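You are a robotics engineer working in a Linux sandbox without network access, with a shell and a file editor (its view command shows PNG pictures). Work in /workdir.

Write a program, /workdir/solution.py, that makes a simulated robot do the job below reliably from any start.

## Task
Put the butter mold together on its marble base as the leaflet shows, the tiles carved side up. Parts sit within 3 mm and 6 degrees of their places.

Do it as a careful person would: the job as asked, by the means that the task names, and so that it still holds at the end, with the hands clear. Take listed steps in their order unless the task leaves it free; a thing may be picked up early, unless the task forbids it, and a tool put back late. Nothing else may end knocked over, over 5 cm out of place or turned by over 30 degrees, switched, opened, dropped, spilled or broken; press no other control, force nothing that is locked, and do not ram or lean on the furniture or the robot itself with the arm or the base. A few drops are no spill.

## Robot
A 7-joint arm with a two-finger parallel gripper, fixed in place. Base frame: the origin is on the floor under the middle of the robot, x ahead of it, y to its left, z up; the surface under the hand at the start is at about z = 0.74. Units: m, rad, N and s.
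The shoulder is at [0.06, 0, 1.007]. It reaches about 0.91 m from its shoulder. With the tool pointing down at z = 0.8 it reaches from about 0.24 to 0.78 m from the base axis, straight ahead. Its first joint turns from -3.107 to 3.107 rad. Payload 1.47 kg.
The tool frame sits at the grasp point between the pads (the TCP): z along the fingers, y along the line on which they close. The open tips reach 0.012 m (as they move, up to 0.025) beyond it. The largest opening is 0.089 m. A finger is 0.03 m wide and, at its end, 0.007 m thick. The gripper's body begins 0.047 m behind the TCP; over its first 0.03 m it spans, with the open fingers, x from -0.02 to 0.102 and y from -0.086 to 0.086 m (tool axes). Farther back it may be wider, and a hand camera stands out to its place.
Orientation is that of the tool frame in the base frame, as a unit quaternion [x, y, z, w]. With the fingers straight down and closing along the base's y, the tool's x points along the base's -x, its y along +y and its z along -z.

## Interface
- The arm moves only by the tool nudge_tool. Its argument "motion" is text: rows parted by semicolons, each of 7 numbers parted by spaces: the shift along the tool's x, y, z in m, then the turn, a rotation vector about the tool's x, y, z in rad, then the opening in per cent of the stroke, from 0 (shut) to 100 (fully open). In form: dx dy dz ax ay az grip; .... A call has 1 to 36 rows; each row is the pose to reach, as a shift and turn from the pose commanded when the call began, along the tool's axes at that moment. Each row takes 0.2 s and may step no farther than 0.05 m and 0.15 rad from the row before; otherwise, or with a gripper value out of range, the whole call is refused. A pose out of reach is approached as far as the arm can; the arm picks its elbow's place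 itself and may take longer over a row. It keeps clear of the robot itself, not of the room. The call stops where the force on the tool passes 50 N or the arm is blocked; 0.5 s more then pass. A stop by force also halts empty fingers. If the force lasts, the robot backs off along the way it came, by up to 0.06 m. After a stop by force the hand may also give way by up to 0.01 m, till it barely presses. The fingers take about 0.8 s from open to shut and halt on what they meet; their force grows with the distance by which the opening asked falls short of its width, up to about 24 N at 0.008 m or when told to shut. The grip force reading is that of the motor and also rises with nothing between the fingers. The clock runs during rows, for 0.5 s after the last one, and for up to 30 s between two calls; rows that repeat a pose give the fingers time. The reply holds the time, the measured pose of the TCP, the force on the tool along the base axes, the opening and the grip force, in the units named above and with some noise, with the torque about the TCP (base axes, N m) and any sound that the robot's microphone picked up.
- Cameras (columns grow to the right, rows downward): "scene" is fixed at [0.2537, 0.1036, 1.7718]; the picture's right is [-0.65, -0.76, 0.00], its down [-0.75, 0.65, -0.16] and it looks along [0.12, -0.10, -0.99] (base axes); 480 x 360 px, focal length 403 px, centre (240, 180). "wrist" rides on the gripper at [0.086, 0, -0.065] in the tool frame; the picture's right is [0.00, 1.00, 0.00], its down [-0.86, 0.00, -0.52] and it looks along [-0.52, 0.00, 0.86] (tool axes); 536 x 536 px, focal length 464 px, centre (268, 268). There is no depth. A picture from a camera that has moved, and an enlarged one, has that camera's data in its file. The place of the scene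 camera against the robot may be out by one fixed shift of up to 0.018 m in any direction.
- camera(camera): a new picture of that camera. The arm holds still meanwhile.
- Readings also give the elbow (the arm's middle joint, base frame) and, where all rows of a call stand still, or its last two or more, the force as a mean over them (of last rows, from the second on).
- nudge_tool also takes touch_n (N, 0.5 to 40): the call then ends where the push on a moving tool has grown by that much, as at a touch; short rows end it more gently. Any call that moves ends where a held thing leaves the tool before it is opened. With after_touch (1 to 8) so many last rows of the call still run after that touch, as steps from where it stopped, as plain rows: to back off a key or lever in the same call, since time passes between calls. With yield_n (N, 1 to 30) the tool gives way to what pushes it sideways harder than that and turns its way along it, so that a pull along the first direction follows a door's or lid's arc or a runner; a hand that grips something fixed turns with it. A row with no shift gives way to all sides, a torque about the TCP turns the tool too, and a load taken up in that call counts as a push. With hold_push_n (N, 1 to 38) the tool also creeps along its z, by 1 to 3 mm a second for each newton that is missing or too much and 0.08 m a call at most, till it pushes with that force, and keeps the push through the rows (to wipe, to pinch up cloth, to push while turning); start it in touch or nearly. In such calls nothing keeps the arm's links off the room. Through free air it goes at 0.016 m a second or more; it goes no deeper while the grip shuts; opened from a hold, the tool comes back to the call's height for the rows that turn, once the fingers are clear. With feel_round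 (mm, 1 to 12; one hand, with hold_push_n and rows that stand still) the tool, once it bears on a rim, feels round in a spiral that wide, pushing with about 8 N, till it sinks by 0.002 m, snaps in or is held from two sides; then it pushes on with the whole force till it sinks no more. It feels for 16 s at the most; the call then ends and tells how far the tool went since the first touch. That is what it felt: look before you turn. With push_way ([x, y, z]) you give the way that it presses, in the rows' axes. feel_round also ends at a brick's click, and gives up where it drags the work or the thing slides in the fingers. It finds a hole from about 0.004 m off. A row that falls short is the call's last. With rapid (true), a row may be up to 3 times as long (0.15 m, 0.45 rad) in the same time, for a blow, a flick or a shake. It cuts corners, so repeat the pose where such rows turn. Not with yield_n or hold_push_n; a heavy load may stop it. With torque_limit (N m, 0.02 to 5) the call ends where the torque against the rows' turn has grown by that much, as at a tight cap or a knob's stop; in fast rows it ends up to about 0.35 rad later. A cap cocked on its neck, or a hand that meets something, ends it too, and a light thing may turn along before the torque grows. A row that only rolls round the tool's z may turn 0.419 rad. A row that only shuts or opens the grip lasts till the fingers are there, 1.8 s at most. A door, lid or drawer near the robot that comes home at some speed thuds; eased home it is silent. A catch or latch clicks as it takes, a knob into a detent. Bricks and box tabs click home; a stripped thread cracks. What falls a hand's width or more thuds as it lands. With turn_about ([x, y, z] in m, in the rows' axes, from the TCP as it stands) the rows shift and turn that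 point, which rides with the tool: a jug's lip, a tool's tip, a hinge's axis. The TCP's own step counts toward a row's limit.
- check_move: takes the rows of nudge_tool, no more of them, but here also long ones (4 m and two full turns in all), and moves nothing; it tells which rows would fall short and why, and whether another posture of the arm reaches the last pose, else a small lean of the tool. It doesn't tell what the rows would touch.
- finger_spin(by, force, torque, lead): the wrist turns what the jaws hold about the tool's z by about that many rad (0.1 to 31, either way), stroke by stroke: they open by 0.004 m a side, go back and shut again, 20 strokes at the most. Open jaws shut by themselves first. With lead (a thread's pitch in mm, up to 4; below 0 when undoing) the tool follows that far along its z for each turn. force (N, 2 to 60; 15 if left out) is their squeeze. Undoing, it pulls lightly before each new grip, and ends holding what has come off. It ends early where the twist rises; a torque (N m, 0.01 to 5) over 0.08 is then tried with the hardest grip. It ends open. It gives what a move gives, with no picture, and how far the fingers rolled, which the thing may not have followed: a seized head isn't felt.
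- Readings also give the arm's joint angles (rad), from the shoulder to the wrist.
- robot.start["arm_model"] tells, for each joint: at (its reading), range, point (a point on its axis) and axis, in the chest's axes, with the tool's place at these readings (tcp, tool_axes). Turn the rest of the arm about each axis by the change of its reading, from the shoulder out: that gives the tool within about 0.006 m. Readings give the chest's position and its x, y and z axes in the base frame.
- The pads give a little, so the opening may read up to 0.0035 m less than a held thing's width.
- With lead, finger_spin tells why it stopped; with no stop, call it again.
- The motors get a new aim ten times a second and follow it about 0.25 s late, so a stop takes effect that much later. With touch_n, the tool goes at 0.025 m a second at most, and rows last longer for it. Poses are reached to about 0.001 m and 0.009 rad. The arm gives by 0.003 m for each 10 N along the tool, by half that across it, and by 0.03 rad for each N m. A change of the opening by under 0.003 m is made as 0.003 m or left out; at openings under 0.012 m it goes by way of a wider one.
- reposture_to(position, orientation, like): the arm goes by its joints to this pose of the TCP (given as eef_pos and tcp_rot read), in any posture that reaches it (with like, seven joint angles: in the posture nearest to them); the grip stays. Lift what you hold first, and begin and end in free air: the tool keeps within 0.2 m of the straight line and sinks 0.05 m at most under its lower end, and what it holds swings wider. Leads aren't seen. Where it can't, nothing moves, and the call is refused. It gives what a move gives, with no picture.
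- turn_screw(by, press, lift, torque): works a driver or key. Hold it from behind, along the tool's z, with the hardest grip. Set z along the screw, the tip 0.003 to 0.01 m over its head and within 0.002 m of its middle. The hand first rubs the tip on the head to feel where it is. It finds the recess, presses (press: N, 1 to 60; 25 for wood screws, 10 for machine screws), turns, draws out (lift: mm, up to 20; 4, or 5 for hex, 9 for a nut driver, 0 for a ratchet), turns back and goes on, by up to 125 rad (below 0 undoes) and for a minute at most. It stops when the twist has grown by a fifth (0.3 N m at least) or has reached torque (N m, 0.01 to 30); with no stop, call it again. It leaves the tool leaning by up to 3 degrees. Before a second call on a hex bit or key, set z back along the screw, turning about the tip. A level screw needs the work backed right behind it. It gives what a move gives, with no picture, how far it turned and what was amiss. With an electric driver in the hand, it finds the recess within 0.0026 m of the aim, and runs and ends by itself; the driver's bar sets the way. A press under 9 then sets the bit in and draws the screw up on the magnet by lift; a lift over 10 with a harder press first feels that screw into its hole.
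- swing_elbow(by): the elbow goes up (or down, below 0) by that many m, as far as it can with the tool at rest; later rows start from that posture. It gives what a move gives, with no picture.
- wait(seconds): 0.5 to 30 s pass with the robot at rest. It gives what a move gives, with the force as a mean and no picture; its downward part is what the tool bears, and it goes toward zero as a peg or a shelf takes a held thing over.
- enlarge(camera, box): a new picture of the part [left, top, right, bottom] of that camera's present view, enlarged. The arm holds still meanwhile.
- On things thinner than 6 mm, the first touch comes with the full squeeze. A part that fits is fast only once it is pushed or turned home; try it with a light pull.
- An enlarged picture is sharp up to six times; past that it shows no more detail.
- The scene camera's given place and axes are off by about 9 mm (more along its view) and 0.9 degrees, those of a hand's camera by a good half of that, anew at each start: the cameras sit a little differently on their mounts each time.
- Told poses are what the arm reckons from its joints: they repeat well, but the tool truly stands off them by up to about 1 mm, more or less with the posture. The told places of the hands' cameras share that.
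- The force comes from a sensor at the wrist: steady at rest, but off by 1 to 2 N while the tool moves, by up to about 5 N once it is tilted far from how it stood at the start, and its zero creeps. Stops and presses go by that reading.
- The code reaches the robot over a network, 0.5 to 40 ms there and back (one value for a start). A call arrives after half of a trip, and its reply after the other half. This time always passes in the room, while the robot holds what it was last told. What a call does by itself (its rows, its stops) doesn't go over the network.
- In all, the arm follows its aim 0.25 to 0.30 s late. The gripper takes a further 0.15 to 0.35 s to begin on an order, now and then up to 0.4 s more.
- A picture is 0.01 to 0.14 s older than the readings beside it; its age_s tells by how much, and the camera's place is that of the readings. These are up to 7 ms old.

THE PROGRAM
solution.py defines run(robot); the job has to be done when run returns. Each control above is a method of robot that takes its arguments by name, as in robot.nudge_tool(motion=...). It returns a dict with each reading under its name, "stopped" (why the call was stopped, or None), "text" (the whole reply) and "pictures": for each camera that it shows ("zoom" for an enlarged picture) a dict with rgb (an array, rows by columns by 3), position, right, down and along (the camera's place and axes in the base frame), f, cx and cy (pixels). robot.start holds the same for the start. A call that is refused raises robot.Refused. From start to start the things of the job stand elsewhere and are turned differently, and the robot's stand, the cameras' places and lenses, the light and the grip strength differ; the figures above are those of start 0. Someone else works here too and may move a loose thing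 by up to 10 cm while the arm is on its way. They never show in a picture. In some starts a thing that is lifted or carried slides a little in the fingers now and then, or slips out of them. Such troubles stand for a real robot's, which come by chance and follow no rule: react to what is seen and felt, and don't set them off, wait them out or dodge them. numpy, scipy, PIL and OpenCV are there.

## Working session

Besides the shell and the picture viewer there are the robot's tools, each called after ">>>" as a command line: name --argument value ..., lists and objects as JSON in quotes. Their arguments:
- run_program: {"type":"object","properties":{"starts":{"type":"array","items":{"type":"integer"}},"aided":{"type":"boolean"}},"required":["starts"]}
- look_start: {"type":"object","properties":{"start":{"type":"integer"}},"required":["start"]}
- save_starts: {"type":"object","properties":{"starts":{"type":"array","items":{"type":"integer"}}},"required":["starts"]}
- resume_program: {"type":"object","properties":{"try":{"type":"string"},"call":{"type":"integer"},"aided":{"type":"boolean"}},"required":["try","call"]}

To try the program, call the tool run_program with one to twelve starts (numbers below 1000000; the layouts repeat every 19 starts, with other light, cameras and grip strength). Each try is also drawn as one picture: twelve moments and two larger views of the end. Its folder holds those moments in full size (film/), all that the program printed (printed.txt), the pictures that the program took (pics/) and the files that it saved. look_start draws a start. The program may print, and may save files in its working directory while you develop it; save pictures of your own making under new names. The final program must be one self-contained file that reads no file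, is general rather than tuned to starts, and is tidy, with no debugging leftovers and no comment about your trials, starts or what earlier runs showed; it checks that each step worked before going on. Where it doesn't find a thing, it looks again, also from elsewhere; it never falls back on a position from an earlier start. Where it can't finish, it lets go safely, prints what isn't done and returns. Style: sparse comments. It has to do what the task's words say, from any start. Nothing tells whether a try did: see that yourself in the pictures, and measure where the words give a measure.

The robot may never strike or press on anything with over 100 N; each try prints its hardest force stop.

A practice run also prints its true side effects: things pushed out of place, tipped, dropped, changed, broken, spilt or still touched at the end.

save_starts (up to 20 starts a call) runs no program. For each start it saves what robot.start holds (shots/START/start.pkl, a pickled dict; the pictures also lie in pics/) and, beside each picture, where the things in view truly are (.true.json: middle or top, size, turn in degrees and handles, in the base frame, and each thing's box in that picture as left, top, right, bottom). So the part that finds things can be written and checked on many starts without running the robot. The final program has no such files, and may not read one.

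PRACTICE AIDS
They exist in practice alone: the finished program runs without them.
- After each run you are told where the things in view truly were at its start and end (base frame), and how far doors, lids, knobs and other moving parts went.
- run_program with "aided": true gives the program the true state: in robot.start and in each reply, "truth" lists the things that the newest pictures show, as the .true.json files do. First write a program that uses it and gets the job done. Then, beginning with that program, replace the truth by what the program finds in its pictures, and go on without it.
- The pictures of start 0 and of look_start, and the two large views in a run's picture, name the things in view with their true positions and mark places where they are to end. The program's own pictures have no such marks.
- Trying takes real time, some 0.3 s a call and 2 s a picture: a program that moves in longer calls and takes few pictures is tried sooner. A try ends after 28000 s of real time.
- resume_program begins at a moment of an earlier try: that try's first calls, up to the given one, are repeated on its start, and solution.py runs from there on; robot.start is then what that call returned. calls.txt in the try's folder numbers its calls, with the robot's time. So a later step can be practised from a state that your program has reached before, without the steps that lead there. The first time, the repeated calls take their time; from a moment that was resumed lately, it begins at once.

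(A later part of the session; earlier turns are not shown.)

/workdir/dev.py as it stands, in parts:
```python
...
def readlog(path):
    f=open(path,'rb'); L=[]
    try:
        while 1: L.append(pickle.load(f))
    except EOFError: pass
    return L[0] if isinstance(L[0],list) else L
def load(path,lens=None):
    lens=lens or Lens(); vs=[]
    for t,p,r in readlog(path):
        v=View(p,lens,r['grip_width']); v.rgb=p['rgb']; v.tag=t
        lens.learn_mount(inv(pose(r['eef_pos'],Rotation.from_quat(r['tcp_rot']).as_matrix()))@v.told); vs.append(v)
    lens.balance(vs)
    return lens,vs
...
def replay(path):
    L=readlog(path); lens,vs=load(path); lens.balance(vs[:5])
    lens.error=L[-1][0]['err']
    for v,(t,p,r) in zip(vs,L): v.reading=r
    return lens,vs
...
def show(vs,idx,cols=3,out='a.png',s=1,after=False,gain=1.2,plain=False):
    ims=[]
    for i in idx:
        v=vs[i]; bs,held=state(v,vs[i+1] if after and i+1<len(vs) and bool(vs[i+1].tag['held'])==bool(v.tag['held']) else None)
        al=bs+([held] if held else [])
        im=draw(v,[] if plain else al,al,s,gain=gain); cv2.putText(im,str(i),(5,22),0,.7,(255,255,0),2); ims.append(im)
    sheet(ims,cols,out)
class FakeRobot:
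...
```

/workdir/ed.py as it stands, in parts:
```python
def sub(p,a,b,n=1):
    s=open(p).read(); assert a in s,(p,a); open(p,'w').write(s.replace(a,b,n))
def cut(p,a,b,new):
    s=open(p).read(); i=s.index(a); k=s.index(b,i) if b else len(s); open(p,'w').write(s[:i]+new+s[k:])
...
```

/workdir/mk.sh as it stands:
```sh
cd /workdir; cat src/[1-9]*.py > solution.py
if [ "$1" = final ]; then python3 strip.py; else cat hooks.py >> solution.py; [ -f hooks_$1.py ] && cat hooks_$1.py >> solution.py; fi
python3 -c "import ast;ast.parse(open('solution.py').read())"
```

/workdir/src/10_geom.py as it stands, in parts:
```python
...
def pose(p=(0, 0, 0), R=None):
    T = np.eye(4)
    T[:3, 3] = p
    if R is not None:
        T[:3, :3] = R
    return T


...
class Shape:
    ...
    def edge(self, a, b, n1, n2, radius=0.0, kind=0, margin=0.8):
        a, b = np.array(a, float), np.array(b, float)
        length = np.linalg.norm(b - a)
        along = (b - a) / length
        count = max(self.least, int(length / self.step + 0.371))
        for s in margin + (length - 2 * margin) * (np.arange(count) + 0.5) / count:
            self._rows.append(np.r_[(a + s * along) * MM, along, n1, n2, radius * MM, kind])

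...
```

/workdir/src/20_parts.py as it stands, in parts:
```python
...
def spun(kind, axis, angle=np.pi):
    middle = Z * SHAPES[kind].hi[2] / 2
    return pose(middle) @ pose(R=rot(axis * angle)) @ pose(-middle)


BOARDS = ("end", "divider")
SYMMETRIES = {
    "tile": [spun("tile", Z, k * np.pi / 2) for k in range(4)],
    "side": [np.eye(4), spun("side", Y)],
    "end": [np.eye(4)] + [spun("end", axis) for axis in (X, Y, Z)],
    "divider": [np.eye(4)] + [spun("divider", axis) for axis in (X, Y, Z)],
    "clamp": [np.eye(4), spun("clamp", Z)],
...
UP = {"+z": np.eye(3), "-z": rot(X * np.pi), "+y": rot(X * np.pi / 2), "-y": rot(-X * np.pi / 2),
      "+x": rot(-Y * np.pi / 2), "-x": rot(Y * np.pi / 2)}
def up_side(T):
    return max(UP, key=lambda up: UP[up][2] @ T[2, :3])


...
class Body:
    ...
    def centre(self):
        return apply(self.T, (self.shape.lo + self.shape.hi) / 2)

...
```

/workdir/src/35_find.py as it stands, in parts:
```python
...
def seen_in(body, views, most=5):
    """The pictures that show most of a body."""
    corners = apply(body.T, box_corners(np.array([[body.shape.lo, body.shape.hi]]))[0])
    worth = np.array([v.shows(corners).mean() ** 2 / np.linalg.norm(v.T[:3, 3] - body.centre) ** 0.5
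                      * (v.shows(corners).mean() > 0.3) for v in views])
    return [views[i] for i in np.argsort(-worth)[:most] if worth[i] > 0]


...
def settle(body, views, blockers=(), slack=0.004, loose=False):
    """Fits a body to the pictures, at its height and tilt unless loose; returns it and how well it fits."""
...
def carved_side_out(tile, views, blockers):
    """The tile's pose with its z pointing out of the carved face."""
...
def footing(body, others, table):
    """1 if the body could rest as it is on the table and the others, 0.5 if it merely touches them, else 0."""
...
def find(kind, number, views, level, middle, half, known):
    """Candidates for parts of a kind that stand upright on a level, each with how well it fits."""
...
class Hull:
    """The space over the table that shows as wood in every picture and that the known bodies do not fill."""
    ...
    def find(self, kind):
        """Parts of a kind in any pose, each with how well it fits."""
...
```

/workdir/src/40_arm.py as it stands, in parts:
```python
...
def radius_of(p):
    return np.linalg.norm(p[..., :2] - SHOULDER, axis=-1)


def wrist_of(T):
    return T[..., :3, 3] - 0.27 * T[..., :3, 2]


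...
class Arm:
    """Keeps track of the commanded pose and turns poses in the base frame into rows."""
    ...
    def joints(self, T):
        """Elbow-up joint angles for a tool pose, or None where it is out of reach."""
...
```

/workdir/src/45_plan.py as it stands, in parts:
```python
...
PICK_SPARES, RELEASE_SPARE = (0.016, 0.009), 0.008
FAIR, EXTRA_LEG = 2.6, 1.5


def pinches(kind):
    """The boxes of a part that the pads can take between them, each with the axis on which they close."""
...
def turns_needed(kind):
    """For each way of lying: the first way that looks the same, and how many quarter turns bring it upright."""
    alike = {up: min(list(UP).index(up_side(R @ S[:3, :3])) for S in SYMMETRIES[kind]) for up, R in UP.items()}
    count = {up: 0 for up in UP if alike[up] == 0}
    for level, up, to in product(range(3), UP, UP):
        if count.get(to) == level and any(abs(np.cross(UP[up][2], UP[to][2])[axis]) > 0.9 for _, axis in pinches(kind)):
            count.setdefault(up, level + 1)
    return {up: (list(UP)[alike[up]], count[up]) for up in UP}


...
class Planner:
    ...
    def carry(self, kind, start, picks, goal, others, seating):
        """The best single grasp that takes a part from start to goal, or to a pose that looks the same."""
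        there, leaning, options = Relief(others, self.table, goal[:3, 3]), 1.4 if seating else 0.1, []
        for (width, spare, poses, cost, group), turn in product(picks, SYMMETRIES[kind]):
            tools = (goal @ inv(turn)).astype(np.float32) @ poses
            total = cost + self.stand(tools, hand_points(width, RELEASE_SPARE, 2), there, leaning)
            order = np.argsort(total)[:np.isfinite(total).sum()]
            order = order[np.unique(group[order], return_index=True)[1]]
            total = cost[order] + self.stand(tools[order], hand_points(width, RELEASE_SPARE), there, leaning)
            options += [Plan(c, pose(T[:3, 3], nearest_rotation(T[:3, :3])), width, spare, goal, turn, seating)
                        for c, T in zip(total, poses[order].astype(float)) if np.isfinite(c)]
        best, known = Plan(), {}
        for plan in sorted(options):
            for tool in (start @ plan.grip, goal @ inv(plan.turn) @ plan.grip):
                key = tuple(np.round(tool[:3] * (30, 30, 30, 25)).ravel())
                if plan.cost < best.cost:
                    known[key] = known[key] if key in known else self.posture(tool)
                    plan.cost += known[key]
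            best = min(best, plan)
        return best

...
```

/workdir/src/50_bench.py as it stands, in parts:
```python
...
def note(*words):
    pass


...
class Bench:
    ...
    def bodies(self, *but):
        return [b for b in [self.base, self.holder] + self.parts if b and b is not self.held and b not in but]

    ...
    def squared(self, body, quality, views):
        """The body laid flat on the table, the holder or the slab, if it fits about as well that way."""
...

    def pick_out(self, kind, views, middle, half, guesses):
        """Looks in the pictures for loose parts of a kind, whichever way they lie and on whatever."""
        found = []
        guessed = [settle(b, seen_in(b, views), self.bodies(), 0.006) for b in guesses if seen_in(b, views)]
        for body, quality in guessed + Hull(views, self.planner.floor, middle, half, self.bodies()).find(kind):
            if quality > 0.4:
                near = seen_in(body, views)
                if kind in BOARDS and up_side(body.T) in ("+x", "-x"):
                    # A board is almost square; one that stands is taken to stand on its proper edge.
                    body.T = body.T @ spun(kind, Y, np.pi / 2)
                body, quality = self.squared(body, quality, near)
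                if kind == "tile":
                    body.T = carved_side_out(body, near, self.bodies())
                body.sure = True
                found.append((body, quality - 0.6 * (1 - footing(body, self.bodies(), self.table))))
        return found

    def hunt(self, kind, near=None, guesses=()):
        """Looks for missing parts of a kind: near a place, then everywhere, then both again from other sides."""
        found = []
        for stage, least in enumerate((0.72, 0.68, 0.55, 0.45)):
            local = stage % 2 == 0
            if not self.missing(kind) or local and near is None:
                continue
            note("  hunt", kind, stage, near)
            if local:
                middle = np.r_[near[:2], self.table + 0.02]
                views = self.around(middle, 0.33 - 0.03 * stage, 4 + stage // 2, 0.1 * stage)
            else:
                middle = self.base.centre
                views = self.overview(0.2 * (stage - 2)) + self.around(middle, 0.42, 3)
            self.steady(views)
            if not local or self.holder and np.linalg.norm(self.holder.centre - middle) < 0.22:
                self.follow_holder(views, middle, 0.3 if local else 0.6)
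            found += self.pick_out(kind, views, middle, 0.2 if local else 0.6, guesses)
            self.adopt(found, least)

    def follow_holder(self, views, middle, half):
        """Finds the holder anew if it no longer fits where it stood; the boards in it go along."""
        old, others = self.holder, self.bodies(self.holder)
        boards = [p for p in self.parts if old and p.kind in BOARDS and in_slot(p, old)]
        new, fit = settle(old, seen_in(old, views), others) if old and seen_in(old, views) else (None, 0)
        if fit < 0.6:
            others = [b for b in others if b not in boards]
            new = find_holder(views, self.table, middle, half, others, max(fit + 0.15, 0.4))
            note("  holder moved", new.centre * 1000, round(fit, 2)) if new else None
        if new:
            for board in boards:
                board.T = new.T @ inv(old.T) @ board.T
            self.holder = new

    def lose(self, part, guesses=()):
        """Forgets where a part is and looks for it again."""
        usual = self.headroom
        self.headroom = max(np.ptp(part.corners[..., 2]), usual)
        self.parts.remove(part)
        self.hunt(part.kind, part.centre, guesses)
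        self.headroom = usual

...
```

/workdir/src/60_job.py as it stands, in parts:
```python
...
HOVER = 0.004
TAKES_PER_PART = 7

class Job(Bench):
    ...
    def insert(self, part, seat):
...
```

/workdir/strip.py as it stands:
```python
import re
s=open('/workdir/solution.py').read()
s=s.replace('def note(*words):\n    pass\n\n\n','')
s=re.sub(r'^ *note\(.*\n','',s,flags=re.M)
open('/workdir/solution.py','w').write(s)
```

```bash
cd /workdir && tail -22 runs/030_start133/notes.txt | cut -c1-200; grep -l "near the robot" runs/*/notes.txt; cat > /tmp/a.py <<'E'
exec(open('dev.py').read())
L=readlog('runs/030_start147/log.pkl')
arm=Arm(FakeRobot(pickle.load(open('runs/030_start147/start.pkl','rb')))); print(arm.limits)
for i,(t,p,r) in enumerate(L[:16]):
    T=pose(r['eef_pos'],Rotation.from_quat(r['tcp_rot']).as_matrix())
    print(i,np.array(r['eef_pos']),np.array(r['joint angles']),arm.joints(T),'wr %.2f %.2f'%(radius_of(wrist_of(T)),wrist_of(T)[2]),r['force'])
import glob
for r in sorted(glob.glob('runs/030_*')+glob.glob('runs/028_*')):
    L=readlog(r+'/log.pkl'); q=np.array([x[2]['joint angles'][3] for x in L]); 
    print(r[5:],q[[0,5,10,12,14]],q[16:].max())
E
python3 /tmp/a.py
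```

```text
[96]   hunt presser 0 [0.4 0.  0.8]
[100]   found presser [382.6  32.  769.5] up [ 0. -0.  1.] 0.9
[100] presser [382.6  32.  769.5] seat 0 cost 0.1 lean -0 > 0 +z +z w22 t 581.7
[101]   seen [-0.   0.3 -0.3  1.2  0.9  2.3] 0.93
[102]   pinch 21.9 [-0.2  0.1  0.2  3.1 -0.9  0.2] 0.62 200
[102]   stopped: stopped in row 7: the held thing left the tool; the commanded pose is now the measured one [ 0.6  0.  -0.5] 0.0
[102]   SLIPPED [401.6  27.4 875.6]
[102]   hunt presser 0 [0.4 0.  0.9]
[106]   found presser [345.6  48.  769.7] up [ 0. -0.  1.] 0.96
[106] presser [345.6  48.  769.7] seat 0 cost 0.1 lean -0 > 0 +z +z w22 t 640.8
[107]   seen [-0.1  0.  -0.2 -1.7 -0.2  0.5] 0.97
[108]   pinch 21.9 [ 0.1  0.1 -0.1  3.7 -0.1  0.2] 0.75 200
[108]   inland 35 [30.   0.1 96.3]
[109]   steer [ -0.2   0.9 -35.9] [ 0.2 -0.1  0.4]
[110]   steer [ 0.7 -0.6  0.1] [-0.1  0.1 -0.2]
[111]   steer [-0.3 -1.1  0.5] [-0.1  0.1 -0.2]
[111]   down 33.3 [ 0.1 -0.4 -1.4]
[111]   felt 0 [-0.7 -0.7  3.5] 
[111]   down -0.5 [-1.4 -0.3  3.9]
[112]   seated 0.59 0.8 1 free [-0.2  0.7  0.8 52.1  9.3  2.9] OFF 0.91
[115]   seated 0.76 0.93 4 free [ 0.1 -0.8 -0.1 -1.9  0.1  0.8]  0.79
[116] wall 1163 {'cam': 110, 'move': 743, 'n': 199, 'sim': 724} MB 357
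runs/018_start56/notes.txt
runs/030_start147/notes.txt
[[-3.05  3.05]
 [-2.02  2.06]
 [-3.05  3.05]
 [-0.05  3.16]
 [-3.05  3.05]
 [-1.66  3.11]
 [-3.05  3.05]]
0 [ 0.23 -0.29  1.1 ] [-0.39 -1.29 -0.45  2.78 -0.92  0.89  0.67] [-1.04 -1.15  0.    2.85  0.    0.59 -0.  ] wr 0.14 1.28 [0.9, -0.2, -1.1]
1 [ 0.33 -0.2   1.1 ] [-0.11 -1.24 -0.4   2.8  -0.81  0.8   0.59] [-0.64 -1.15  0.    2.85 -0.01  0.58  0.01] wr 0.14 1.28 [0.9, 0.1, -0.3]
2 [ 0.39 -0.08  1.1 ] [ 0.19 -1.2  -0.34  2.81 -0.69  0.73  0.5 ] [-0.24 -1.14  0.    2.85  0.    0.58 -0.  ] wr 0.14 1.28 [0.9, 0.5, 0.0]
3 [0.4  0.05 1.1 ] [ 0.5  -1.18 -0.28  2.82 -0.57  0.68  0.41] [ 0.16 -1.14  0.    2.85 -0.01  0.59  0.01] wr 0.14 1.28 [0.9, 0.7, 0.5]
4 [0.35 0.18 1.1 ] [ 0.8  -1.17 -0.21  2.84 -0.43  0.64  0.31] [ 0.56 -1.15  0.    2.85 -0.    0.59  0.  ] wr 0.14 1.28 [0.6, 1.0, 0.9]
5 [0.32 0.15 1.06] [ 0.88 -1.02 -0.23  2.64 -0.3   1.11  0.26] [ 0.54 -0.99  0.    2.65  0.    1.07 -0.  ] wr 0.19 1.31 [0.5, 1.0, 0.5]
6 [0.36 0.01 1.06] [ 0.55 -1.05 -0.34  2.62 -0.45  1.18  0.41] [ 0.02 -0.98  0.    2.65 -0.    1.08  0.01] wr 0.20 1.31 [0.4, 0.7, 0.1]
7 [ 0.32 -0.15  1.06] [ 0.24 -1.13 -0.45  2.61 -0.6   1.27  0.54] [-0.51 -0.98  0.    2.64  0.01  1.08 -0.01] wr 0.20 1.31 [0.6, 0.5, -0.1]
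8 [ 0.22 -0.26  1.06] [-0.08 -1.22 -0.52  2.59 -0.74  1.39  0.67] [-1.03 -0.98  0.    2.65  0.    1.08 -0.01] wr 0.19 1.31 [0.3, 0.2, -0.5]
9 [ 0.46 -0.02  0.96] [-0.14 -0.15 -0.    2.21  0.18  1.2  -2.2 ] [-0.15 -0.15  0.    2.21  0.18  1.2  -2.2 ] wr 0.42 1.23 [-0.2, 0.1, 0.4]
10 [ 0.46 -0.07  1.09] [-0.33 -0.16 -0.28  2.02  0.76  1.59 -1.99] [-0.64 -0.15  0.    2.02  0.79  1.62 -2.01] wr 0.44 1.27 [0.2, 0.7, 1.0]
11 [ 0.49 -0.04  0.96] [-0.4  -0.23  0.26  2.33  0.22  0.88 -0.75] [-0.13 -0.22  0.    2.33  0.15  0.87 -0.69] wr 0.39 1.23 [0.4, 0.5, 0.5]
12 [ 0.45 -0.04  1.06] [-0.34 -0.71  0.16  2.58  0.38  0.73 -0.48] [-0.15 -0.7   0.    2.59  0.19  0.69 -0.34] wr 0.25 1.29 [1.0, 0.5, 0.9]
13 [ 0.49 -0.07  0.96] [-0.12 -0.22  0.01  2.33 -0.14  0.87  0.69] [-0.11 -0.22  0.    2.33 -0.15  0.87  0.69] wr 0.39 1.23 [0.4, 0.3, 0.1]
14 [ 0.47 -0.02  1.09] [ 0.38 -0.15  0.02  2.02 -0.79  1.62  2.02] [ 0.4  -0.15  0.    2.02 -0.79  1.62  2.02] wr 0.44 1.27 [0.3, -0.6, -1.4]
15 [ 0.45 -0.07  0.96] [ 0.17 -0.16 -0.24  2.2  -0.22  1.21  2.24] [-0.09 -0.15  0.    2.2  -0.18  1.21  2.2 ] wr 0.42 1.23 [0.1, -0.3, -0.2]
028_start124 [2.85 2.59 2.14 2.73 2.14] 3.058
028_start125 [2.78 2.65 1.55 2.37 1.58] 2.639
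028_start126 [2.85 2.64 1.4  2.26 1.4 ] 2.576
028_start127 [2.85 2.61 1.94 2.62 1.94] 2.972
028_start128 [2.85 2.62 2.04 2.69 2.04] 2.901
028_start129 [2.84 2.61 1.79 2.51 1.79] 2.719
028_start130 [2.85 2.63 1.4  2.27 1.44] 2.548
028_start131 [2.84 2.62 1.48 2.3  1.48] 2.553
028_start132 [2.71 2.65 1.89 2.58 1.9 ] 2.374
030_start132 [2.84 2.65 1.9  2.59 1.9 ] 2.377
030_start133 [2.81 2.64 2.02 2.66 2.02] 2.988
030_start134 [2.81 2.64 1.63 2.41 1.63] 2.588
030_start135 [2.85 2.65 1.28 2.19 1.28] 2.536
030_start136 [2.85 2.62 1.7  2.46 1.7 ] 2.569
030_start139 [2.84 2.61 2.1  2.72 2.09] 2.686
030_start141 [2.81 2.64 2.   2.66 2.  ] 2.899
030_start147 [2.78 2.64 2.02 2.58 2.02] 2.906
030_start151 [2.85 2.63 1.86 2.58 1.87] 2.384
```

```bash
cd /workdir && ls runs/030_start151/film | tail -4; cat > /tmp/a.py <<'E'
exec(open('dev.py').read())
lens,vs=replay('runs/030_start151/log.pkl')
n=len(vs); show(vs,[47,50,53,58,n-8,n-1],3,plain=True)
E
python3 /tmp/a.py
```

```text
08_352s.png
09_440s.png
10_519s.png
11_655s.png
```

View /workdir/v/a.png

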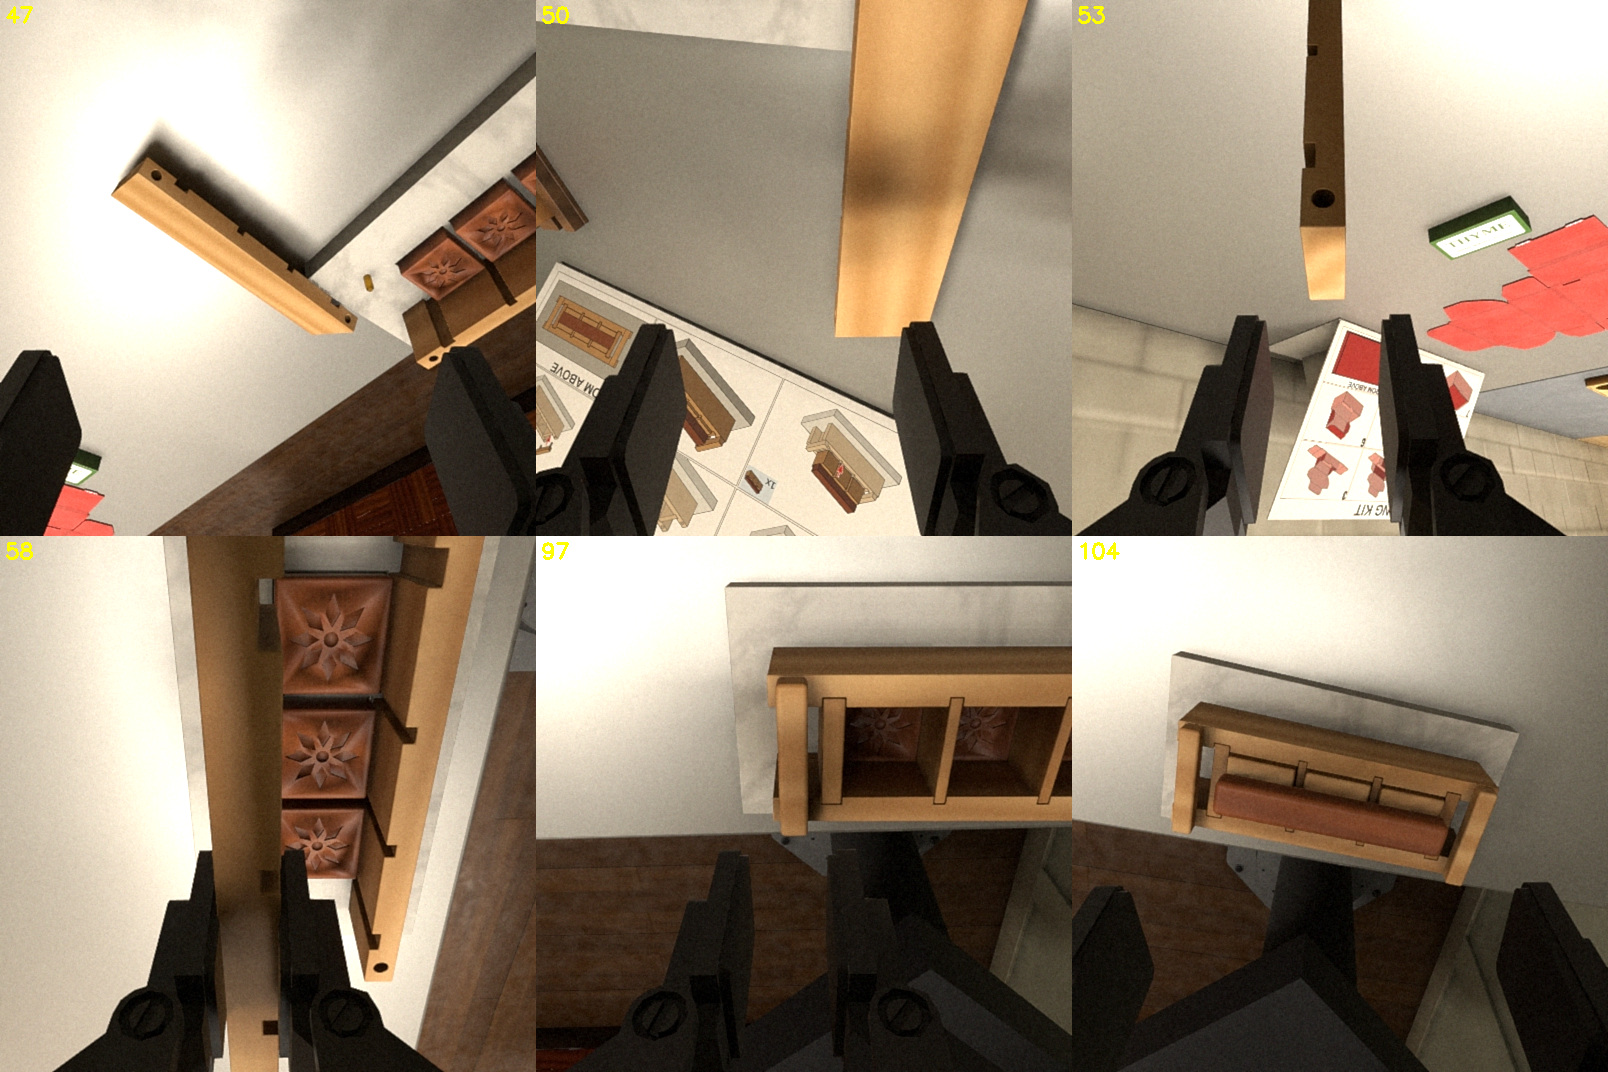

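```bash
cd /workdir && cp -r src src_v7 && cat > /tmp/e.py <<'E'
import sys; sys.path.insert(0,'/workdir')
from ed import *
sub(L,'''FAIR, EXTRA_LEG = 2.6, 1.5
''','''FAIR, EXTRA_LEG = 2.6, 1.5
# A side looks the same upside down, but is kept the way up that it came.
FREE_TURNS = {**SYMMETRIES, "side": [np.eye(4)]}
''')
sub(L,"for S in SYMMETRIES[kind]) for up, R in UP.items()}","for S in FREE_TURNS[kind]) for up, R in UP.items()}")
sub(L,"product(picks, SYMMETRIES[kind])","product(picks, FREE_TURNS[kind])")
cut(B,"    def pick_out(self","    def follow_holder(",'''    def pick_out(self, kind, views, middle, half, guesses):
        """Looks in the pictures for loose parts of a kind, whichever way they lie and on whatever."""
        found, along = [], guesses[-1].T[:3, 0] if guesses else np.zeros(3)
        guessed = [settle(b, seen_in(b, views), self.bodies(), 0.006) for b in guesses if seen_in(b, views)]
        for body, quality in guessed + Hull(views, self.planner.floor, middle, half, self.bodies()).find(kind):
            if quality > 0.4:
                near = seen_in(body, views)
                if kind in BOARDS and up_side(body.T) in ("+x", "-x"):
                    # A board is almost square; one that stands is taken to stand on its proper edge.
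                    body.T = body.T @ spun(kind, Y, np.pi / 2)
                if kind == "side":
                    body.T = max((body.T @ S for S in SYMMETRIES[kind]), key=lambda T: 1.2 * T[2, 2] + T[:3, 0] @ along)
                body, quality = self.squared(body, quality, near)
                if kind == "tile":
                    body.T = carved_side_out(body, near, self.bodies())
                body.sure = True
                found.append((body, quality - 0.6 * (1 - footing(body, self.bodies(), self.table))))
        return found

'''+open(B).read().split("    def hunt(self")[1].split("    def follow_holder(")[0].join(["    def hunt(self",""]))
sub(B,"def pick_out(self, kind, views, middle, half, guesses):","def pick_out(self, kind, views, middle, half, last, guesses):")
sub(B,"found, along = [], guesses[-1].T[:3, 0] if guesses else np.zeros(3)","found, along = [], last.T[:3, 0] if last else np.zeros(3)")
sub(B,"def hunt(self, kind, near=None, guesses=()):","def hunt(self, kind, last=None, guesses=()):")
sub(B,'"""Looks for missing parts of a kind: near a place, then everywhere, then both again from other sides."""','"""Looks for missing parts: near where one last was, then everywhere, then both again from other sides."""')
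sub(B,"local and near is None:","local and last is None:")
sub(B,'note("  hunt", kind, stage, near)','note("  hunt", kind, stage, last and last.centre)')
sub(B,"middle = np.r_[near[:2], self.table + 0.02]","middle = np.r_[last.centre[:2], self.table + 0.02]")
sub(B,"0.2 if local else 0.6, guesses)","0.2 if local else 0.6, last, guesses)")
sub(B,"self.hunt(part.kind, part.centre, guesses)","self.hunt(part.kind, part, guesses)")
sub(J,"TAKES_PER_PART = 7","TAKES_PER_PART = 12")
E
python3 /tmp/e.py; sh mk.sh; grep -n -A22 "def hunt" src/50_bench.py; grep -l -E "side.*(\+y|-y|\+x|-x) " runs/0[123]*/notes.txt; cat hooks_drop.py
```

```text
308:    def hunt(self, kind, last=None, guesses=()):
309-        """Looks for missing parts: near where one last was, then everywhere, then both again from other sides."""
310-        found = []
311-        for stage, least in enumerate((0.72, 0.68, 0.55, 0.45)):
312-            local = stage % 2 == 0
313-            if not self.missing(kind) or local and last is None:
314-                continue
315-            note("  hunt", kind, stage, last and last.centre)
316-            if local:
317-                middle = np.r_[last.centre[:2], self.table + 0.02]
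318-                views = self.around(middle, 0.33 - 0.03 * stage, 4 + stage // 2, 0.1 * stage)
319-            else:
320-                middle = self.base.centre
321-                views = self.overview(0.2 * (stage - 2)) + self.around(middle, 0.42, 3)
322-            self.steady(views)
323-            if not local or self.holder and np.linalg.norm(self.holder.centre - middle) < 0.22:
324-                self.follow_holder(views, middle, 0.3 if local else 0.6)
325-            found += self.pick_out(kind, views, middle, 0.2 if local else 0.6, last, guesses)
326-            self.adopt(found, least)
327-
328-    def follow_holder(self, views, middle, half):
329-        """Finds the holder anew if it no longer fits where it stood; the boards in it go along."""
330-        old, others = self.holder, self.bodies(self.holder)
runs/018_start44/notes.txt
runs/018_start56/notes.txt
runs/019_start39/notes.txt
runs/019_start53/notes.txt
runs/022_start87/notes.txt
runs/023_start101/notes.txt
runs/023_start103/notes.txt
runs/027_start115/notes.txt
runs/030_start151/notes.txt


_move = Bench.move
_D = {"rng": None, "n": {}, "last": None}
def _dropping(self, path, **options):
    if _D["rng"] is None:
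        _D["rng"] = np.random.default_rng(int(abs(self.base.T[0, 3] if self.base else 0) * 1e7) + int(abs(self.robot.start["eef_pos"][0]) * 1e5) + int(np.asarray(self.robot.start["pictures"]["wrist"]["rgb"]).sum()))
    rng = _D["rng"]
    if self.held and not options and len(path) > 8 and _D["last"] is not self.grasp:
        _D["last"] = self.grasp
        kind = self.held.kind
        if sum(_D["n"].values()) < DROPS and not _D["n"].get(kind) and rng.random() < ODDS[kind]:
            _D["n"][kind] = 1
            k = int(rng.integers(2, 9) if rng.random() < 0.7 else rng.integers(4, len(path)))
            self.arm.send(path[:k])
            self.arm.opening = self.held_width + 0.012
            self.arm.send((path[k:] + path[-1:] * 3)[:3])
            self.arm.grip(0)
            note("  DROPPED", k, len(path))
            raise Slipped
    return _move(self, path, **options)
Bench.move = _dropping
DROPS, ODDS = 4, {"tile": 0.2, "side": 0.25, "end": 0.5, "divider": 0.6, "clamp": 0.5, "presser": 0.6}
```

```bash
cd /workdir && ls && cat mk.sh && wc -l src/*.py && diff -r src_v7 src; cat dev.py
```

```text
dev.py
dev_bundle.py
dev_find.py
dev_last.sh
dev_lay.py
dev_meas.py
dev_montage.py
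dev_plan.py
dev_tile.py
ed.py
felt.py
hooks.py
hooks_base.py
hooks_drop.py
hooks_mix.py
hooks_off.py
hooks_res.py
lint.py
mk.sh
pics
runs
shots
sm.py
solution.py
src
src_v1
src_v2
src_v3
src_v4
src_v5
src_v6
src_v7
start0
strip.py
v
cd /workdir; cat src/[1-9]*.py > solution.py
if [ "$1" = final ]; then python3 strip.py; else cat hooks.py >> solution.py; [ -f hooks_$1.py ] && cat hooks_$1.py >> solution.py; fi
python3 -c "import ast;ast.parse(open('solution.py').read())"
   185 src/10_geom.py
   181 src/20_parts.py
   244 src/30_vision.py
   334 src/35_find.py
   160 src/40_arm.py
   222 src/45_plan.py
   424 src/50_bench.py
   286 src/60_job.py
    38 src/expbase.py
  2074 total
diff -r src_v7/45_plan.py src/45_plan.py
6a7,8
> # A side looks the same upside down, but is kept the way up that it came.
> FREE_TURNS = {**SYMMETRIES, "side": [np.eye(4)]}
73c75
<     alike = {up: min(list(UP).index(up_side(R @ S[:3, :3])) for S in SYMMETRIES[kind]) for up, R in UP.items()}
---
>     alike = {up: min(list(UP).index(up_side(R @ S[:3, :3])) for S in FREE_TURNS[kind]) for up, R in UP.items()}
167c169
<         for (width, spare, poses, cost, group), turn in product(picks, SYMMETRIES[kind]):
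---
>         for (width, spare, poses, cost, group), turn in product(picks, FREE_TURNS[kind]):
diff -r src_v7/50_bench.py src/50_bench.py
289c289
<     def pick_out(self, kind, views, middle, half, guesses):
---
>     def pick_out(self, kind, views, middle, half, last, guesses):
291c291
<         found = []
---
>         found, along = [], last.T[:3, 0] if last else np.zeros(3)
298a299,300
>                 if kind == "side":
>                     body.T = max((body.T @ S for S in SYMMETRIES[kind]), key=lambda T: 1.2 * T[2, 2] + T[:3, 0] @ along)
306,307c308,309
<     def hunt(self, kind, near=None, guesses=()):
<         """Looks for missing parts of a kind: near a place, then everywhere, then both again from other sides."""
---
>     def hunt(self, kind, last=None, guesses=()):
>         """Looks for missing parts: near where one last was, then everywhere, then both again from other sides."""
311c313
<             if not self.missing(kind) or local and near is None:
---
>             if not self.missing(kind) or local and last is None:
313c315
<             note("  hunt", kind, stage, near)
---
>             note("  hunt", kind, stage, last and last.centre)
315c317
<                 middle = np.r_[near[:2], self.table + 0.02]
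---
>                 middle = np.r_[last.centre[:2], self.table + 0.02]
323c325
<             found += self.pick_out(kind, views, middle, 0.2 if local else 0.6, guesses)
---
>             found += self.pick_out(kind, views, middle, 0.2 if local else 0.6, last, guesses)
345c347
<         self.hunt(part.kind, part.centre, guesses)
---
>         self.hunt(part.kind, part, guesses)
diff -r src_v7/60_job.py src/60_job.py
6c6
< TAKES_PER_PART = 7
---
> TAKES_PER_PART = 12
import sys,pickle,json,time,glob
for f in sorted(glob.glob('/workdir/src/[1-9]*.py')): exec(compile(open(f).read(),f,'exec'))
from PIL import Image
np.set_printoptions(precision=2,suppress=True,linewidth=200)
KINDS={'marble mold base':'base','carved tile':'tile','grooved side':'side','end board':'end','thin divider':'divider','pinned clamp':'clamp','triple presser':'presser','slotted holder':'holder'}
def truth_bodies(things):
    out=[]
    for t in things:
        k=KINDS.get(t['name'])
        if k: out.append(Body(k,upright(*t['centre'][:2],t['foot_top_z'][0],np.radians(t['yaw']+(90 if k in('end','divider','clamp') else 0)))))
    return out
def truth(s): return truth_bodies(json.load(open(f'/workdir/shots/{s%19}/pics/000_scene.true.json'))['things'])
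def readlog(path):
    f=open(path,'rb'); L=[]
    try:
        while 1: L.append(pickle.load(f))
    except EOFError: pass
    return L[0] if isinstance(L[0],list) else L
def load(path,lens=None):
    lens=lens or Lens(); vs=[]
    for t,p,r in readlog(path):
        v=View(p,lens,r['grip_width']); v.rgb=p['rgb']; v.tag=t
        lens.learn_mount(inv(pose(r['eef_pos'],Rotation.from_quat(r['tcp_rot']).as_matrix()))@v.told); vs.append(v)
    lens.balance(vs)
    return lens,vs
def draw(v,groups,blockers=(),s=1,hand=False,gain=1.2):
    im=cv2.resize(np.clip(getattr(v,"rgb",v.image)*float(gain),0,255).astype(np.uint8),None,fx=s,fy=s,interpolation=cv2.INTER_CUBIC)
    for g in groups:
        g=g if isinstance(g,list) else [g]
        P,uv,n=v.outline(g,[b for b in blockers if b not in g])
        if len(P)==0: continue
        off,ok=v.match(uv,n,1.0); ok&=abs(off)<.9
        for p,o in zip(uv,ok): cv2.circle(im,tuple(int(x) for x in (((p+.5)*s-.5)*16).round()),10 if s<2 else 14,(0,255,255) if o else (255,0,255),-1,cv2.LINE_AA,4)
    if hand:
        cs,_=cv2.findContours(cv2.resize(1-v.mask([]),None,fx=s,fy=s),cv2.RETR_LIST,cv2.CHAIN_APPROX_NONE); cv2.drawContours(im,cs,-1,(0,255,0))
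    return im
def sheet(ims,cols,out):
    H=max(i.shape[0] for i in ims);W=max(i.shape[1] for i in ims)
    ims=[np.pad(i,((0,H-i.shape[0]),(0,W-i.shape[1]),(0,0))) for i in ims]
    while len(ims)%cols: ims.append(np.zeros_like(ims[0]))
    Image.fromarray(np.vstack([np.hstack(ims[i:i+cols]) for i in range(0,len(ims),cols)])).save('/workdir/v/'+out)
def replay(path):
    L=readlog(path); lens,vs=load(path); lens.balance(vs[:5])
    lens.error=L[-1][0]['err']
    for v,(t,p,r) in zip(vs,L): v.reading=r
    return lens,vs
def state(v,nxt=None):
    t=(nxt or v).tag; bs=[]
    for k,T,s in t['bodies']:
        b=Body(k,T); b.seat=s; bs.append(b)
    held=Body(t['held'][0],v.tool@t['held'][1]) if t['held'] else None
    return bs,held
def show(vs,idx,cols=3,out='a.png',s=1,after=False,gain=1.2,plain=False):
    ims=[]
    for i in idx:
        v=vs[i]; bs,held=state(v,vs[i+1] if after and i+1<len(vs) and bool(vs[i+1].tag['held'])==bool(v.tag['held']) else None)
        al=bs+([held] if held else [])
        im=draw(v,[] if plain else al,al,s,gain=gain); cv2.putText(im,str(i),(5,22),0,.7,(255,255,0),2); ims.append(im)
    sheet(ims,cols,out)
class FakeRobot:
    def __init__(s,start): s.start=start
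def job_at(run,i=-1,nsurvey=16):
    s=int(run.split('start')[1]); lens,vs=replay('runs/%s/log.pkl'%run)
    import os
    st=pickle.load(open('runs/%s/start.pkl'%run if os.path.exists('runs/%s/start.pkl'%run) else 'shots/%d/start.pkl'%(s%19),'rb'))
    j=Job(FakeRobot(st)); j.lens=lens
    def setb(bs):
        j.base=bs[0]; j.holder=next((b for b in bs if b.kind=='holder'),None); j.parts=[b for b in bs if b.kind not in('base','holder')]
    setb(state(vs[min(nsurvey,len(vs)-1)])[0]); j.table=j.base.T[2,3]
    j.planner=Planner(j.arm,Floor(vs[:nsurvey],j.table,j.base,j.bodies()))
    setb(state(vs[i])[0]); j.arm.reading=vs[i].reading; j.arm.aim=j.arm.measured()
    return j,vs
def floor_pic(j,extra=()):
    f=j.planner.floor; im=np.zeros(f.depth.shape+(3,),np.uint8); im[f.free]=200; im[f.depth>0]=(140,60,60)
    for b in j.bodies()+list(extra):
        for c in b.corners: cv2.fillConvexPoly(im,cv2.convexHull(f.cells(c)),(200,120,40) if b.kind not in('base','holder') else (120,120,220))
    cv2.circle(im,tuple(int(v) for v in f.cells(np.r_[SHOULDER,0])),20,(255,255,0),1)
    return np.ascontiguousarray(im.transpose(1,0,2)[::-1,::-1])
def note(*w): print(*w)
def desc(j,part,plan):
    if not np.isfinite(plan.cost): return 'NONE'
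    A=part.T@plan.grip; B=plan.goal@inv(plan.turn)@plan.grip
    return '[%.1f w%.0f/%.0f %.0f>%.0f %s]'%(plan.cost,plan.width*1000,plan.spare*1000,np.degrees(hand_lean(A)),np.degrees(hand_lean(B)),'S' if plan.seating else up_side(plan.goal))
def play(j,kind,most=5):
    out=''
    while j.open_seats(kind) and any(p.kind==kind and p.seat is None for p in j.parts) and most:
        most-=1
        try: part,seat,plan=j.choose(kind)
        except Stuck: return out+' STUCK'
        out+=desc(j,part,plan); part.T=plan.goal
        if plan.seating: part.seat=seat
    return out
```

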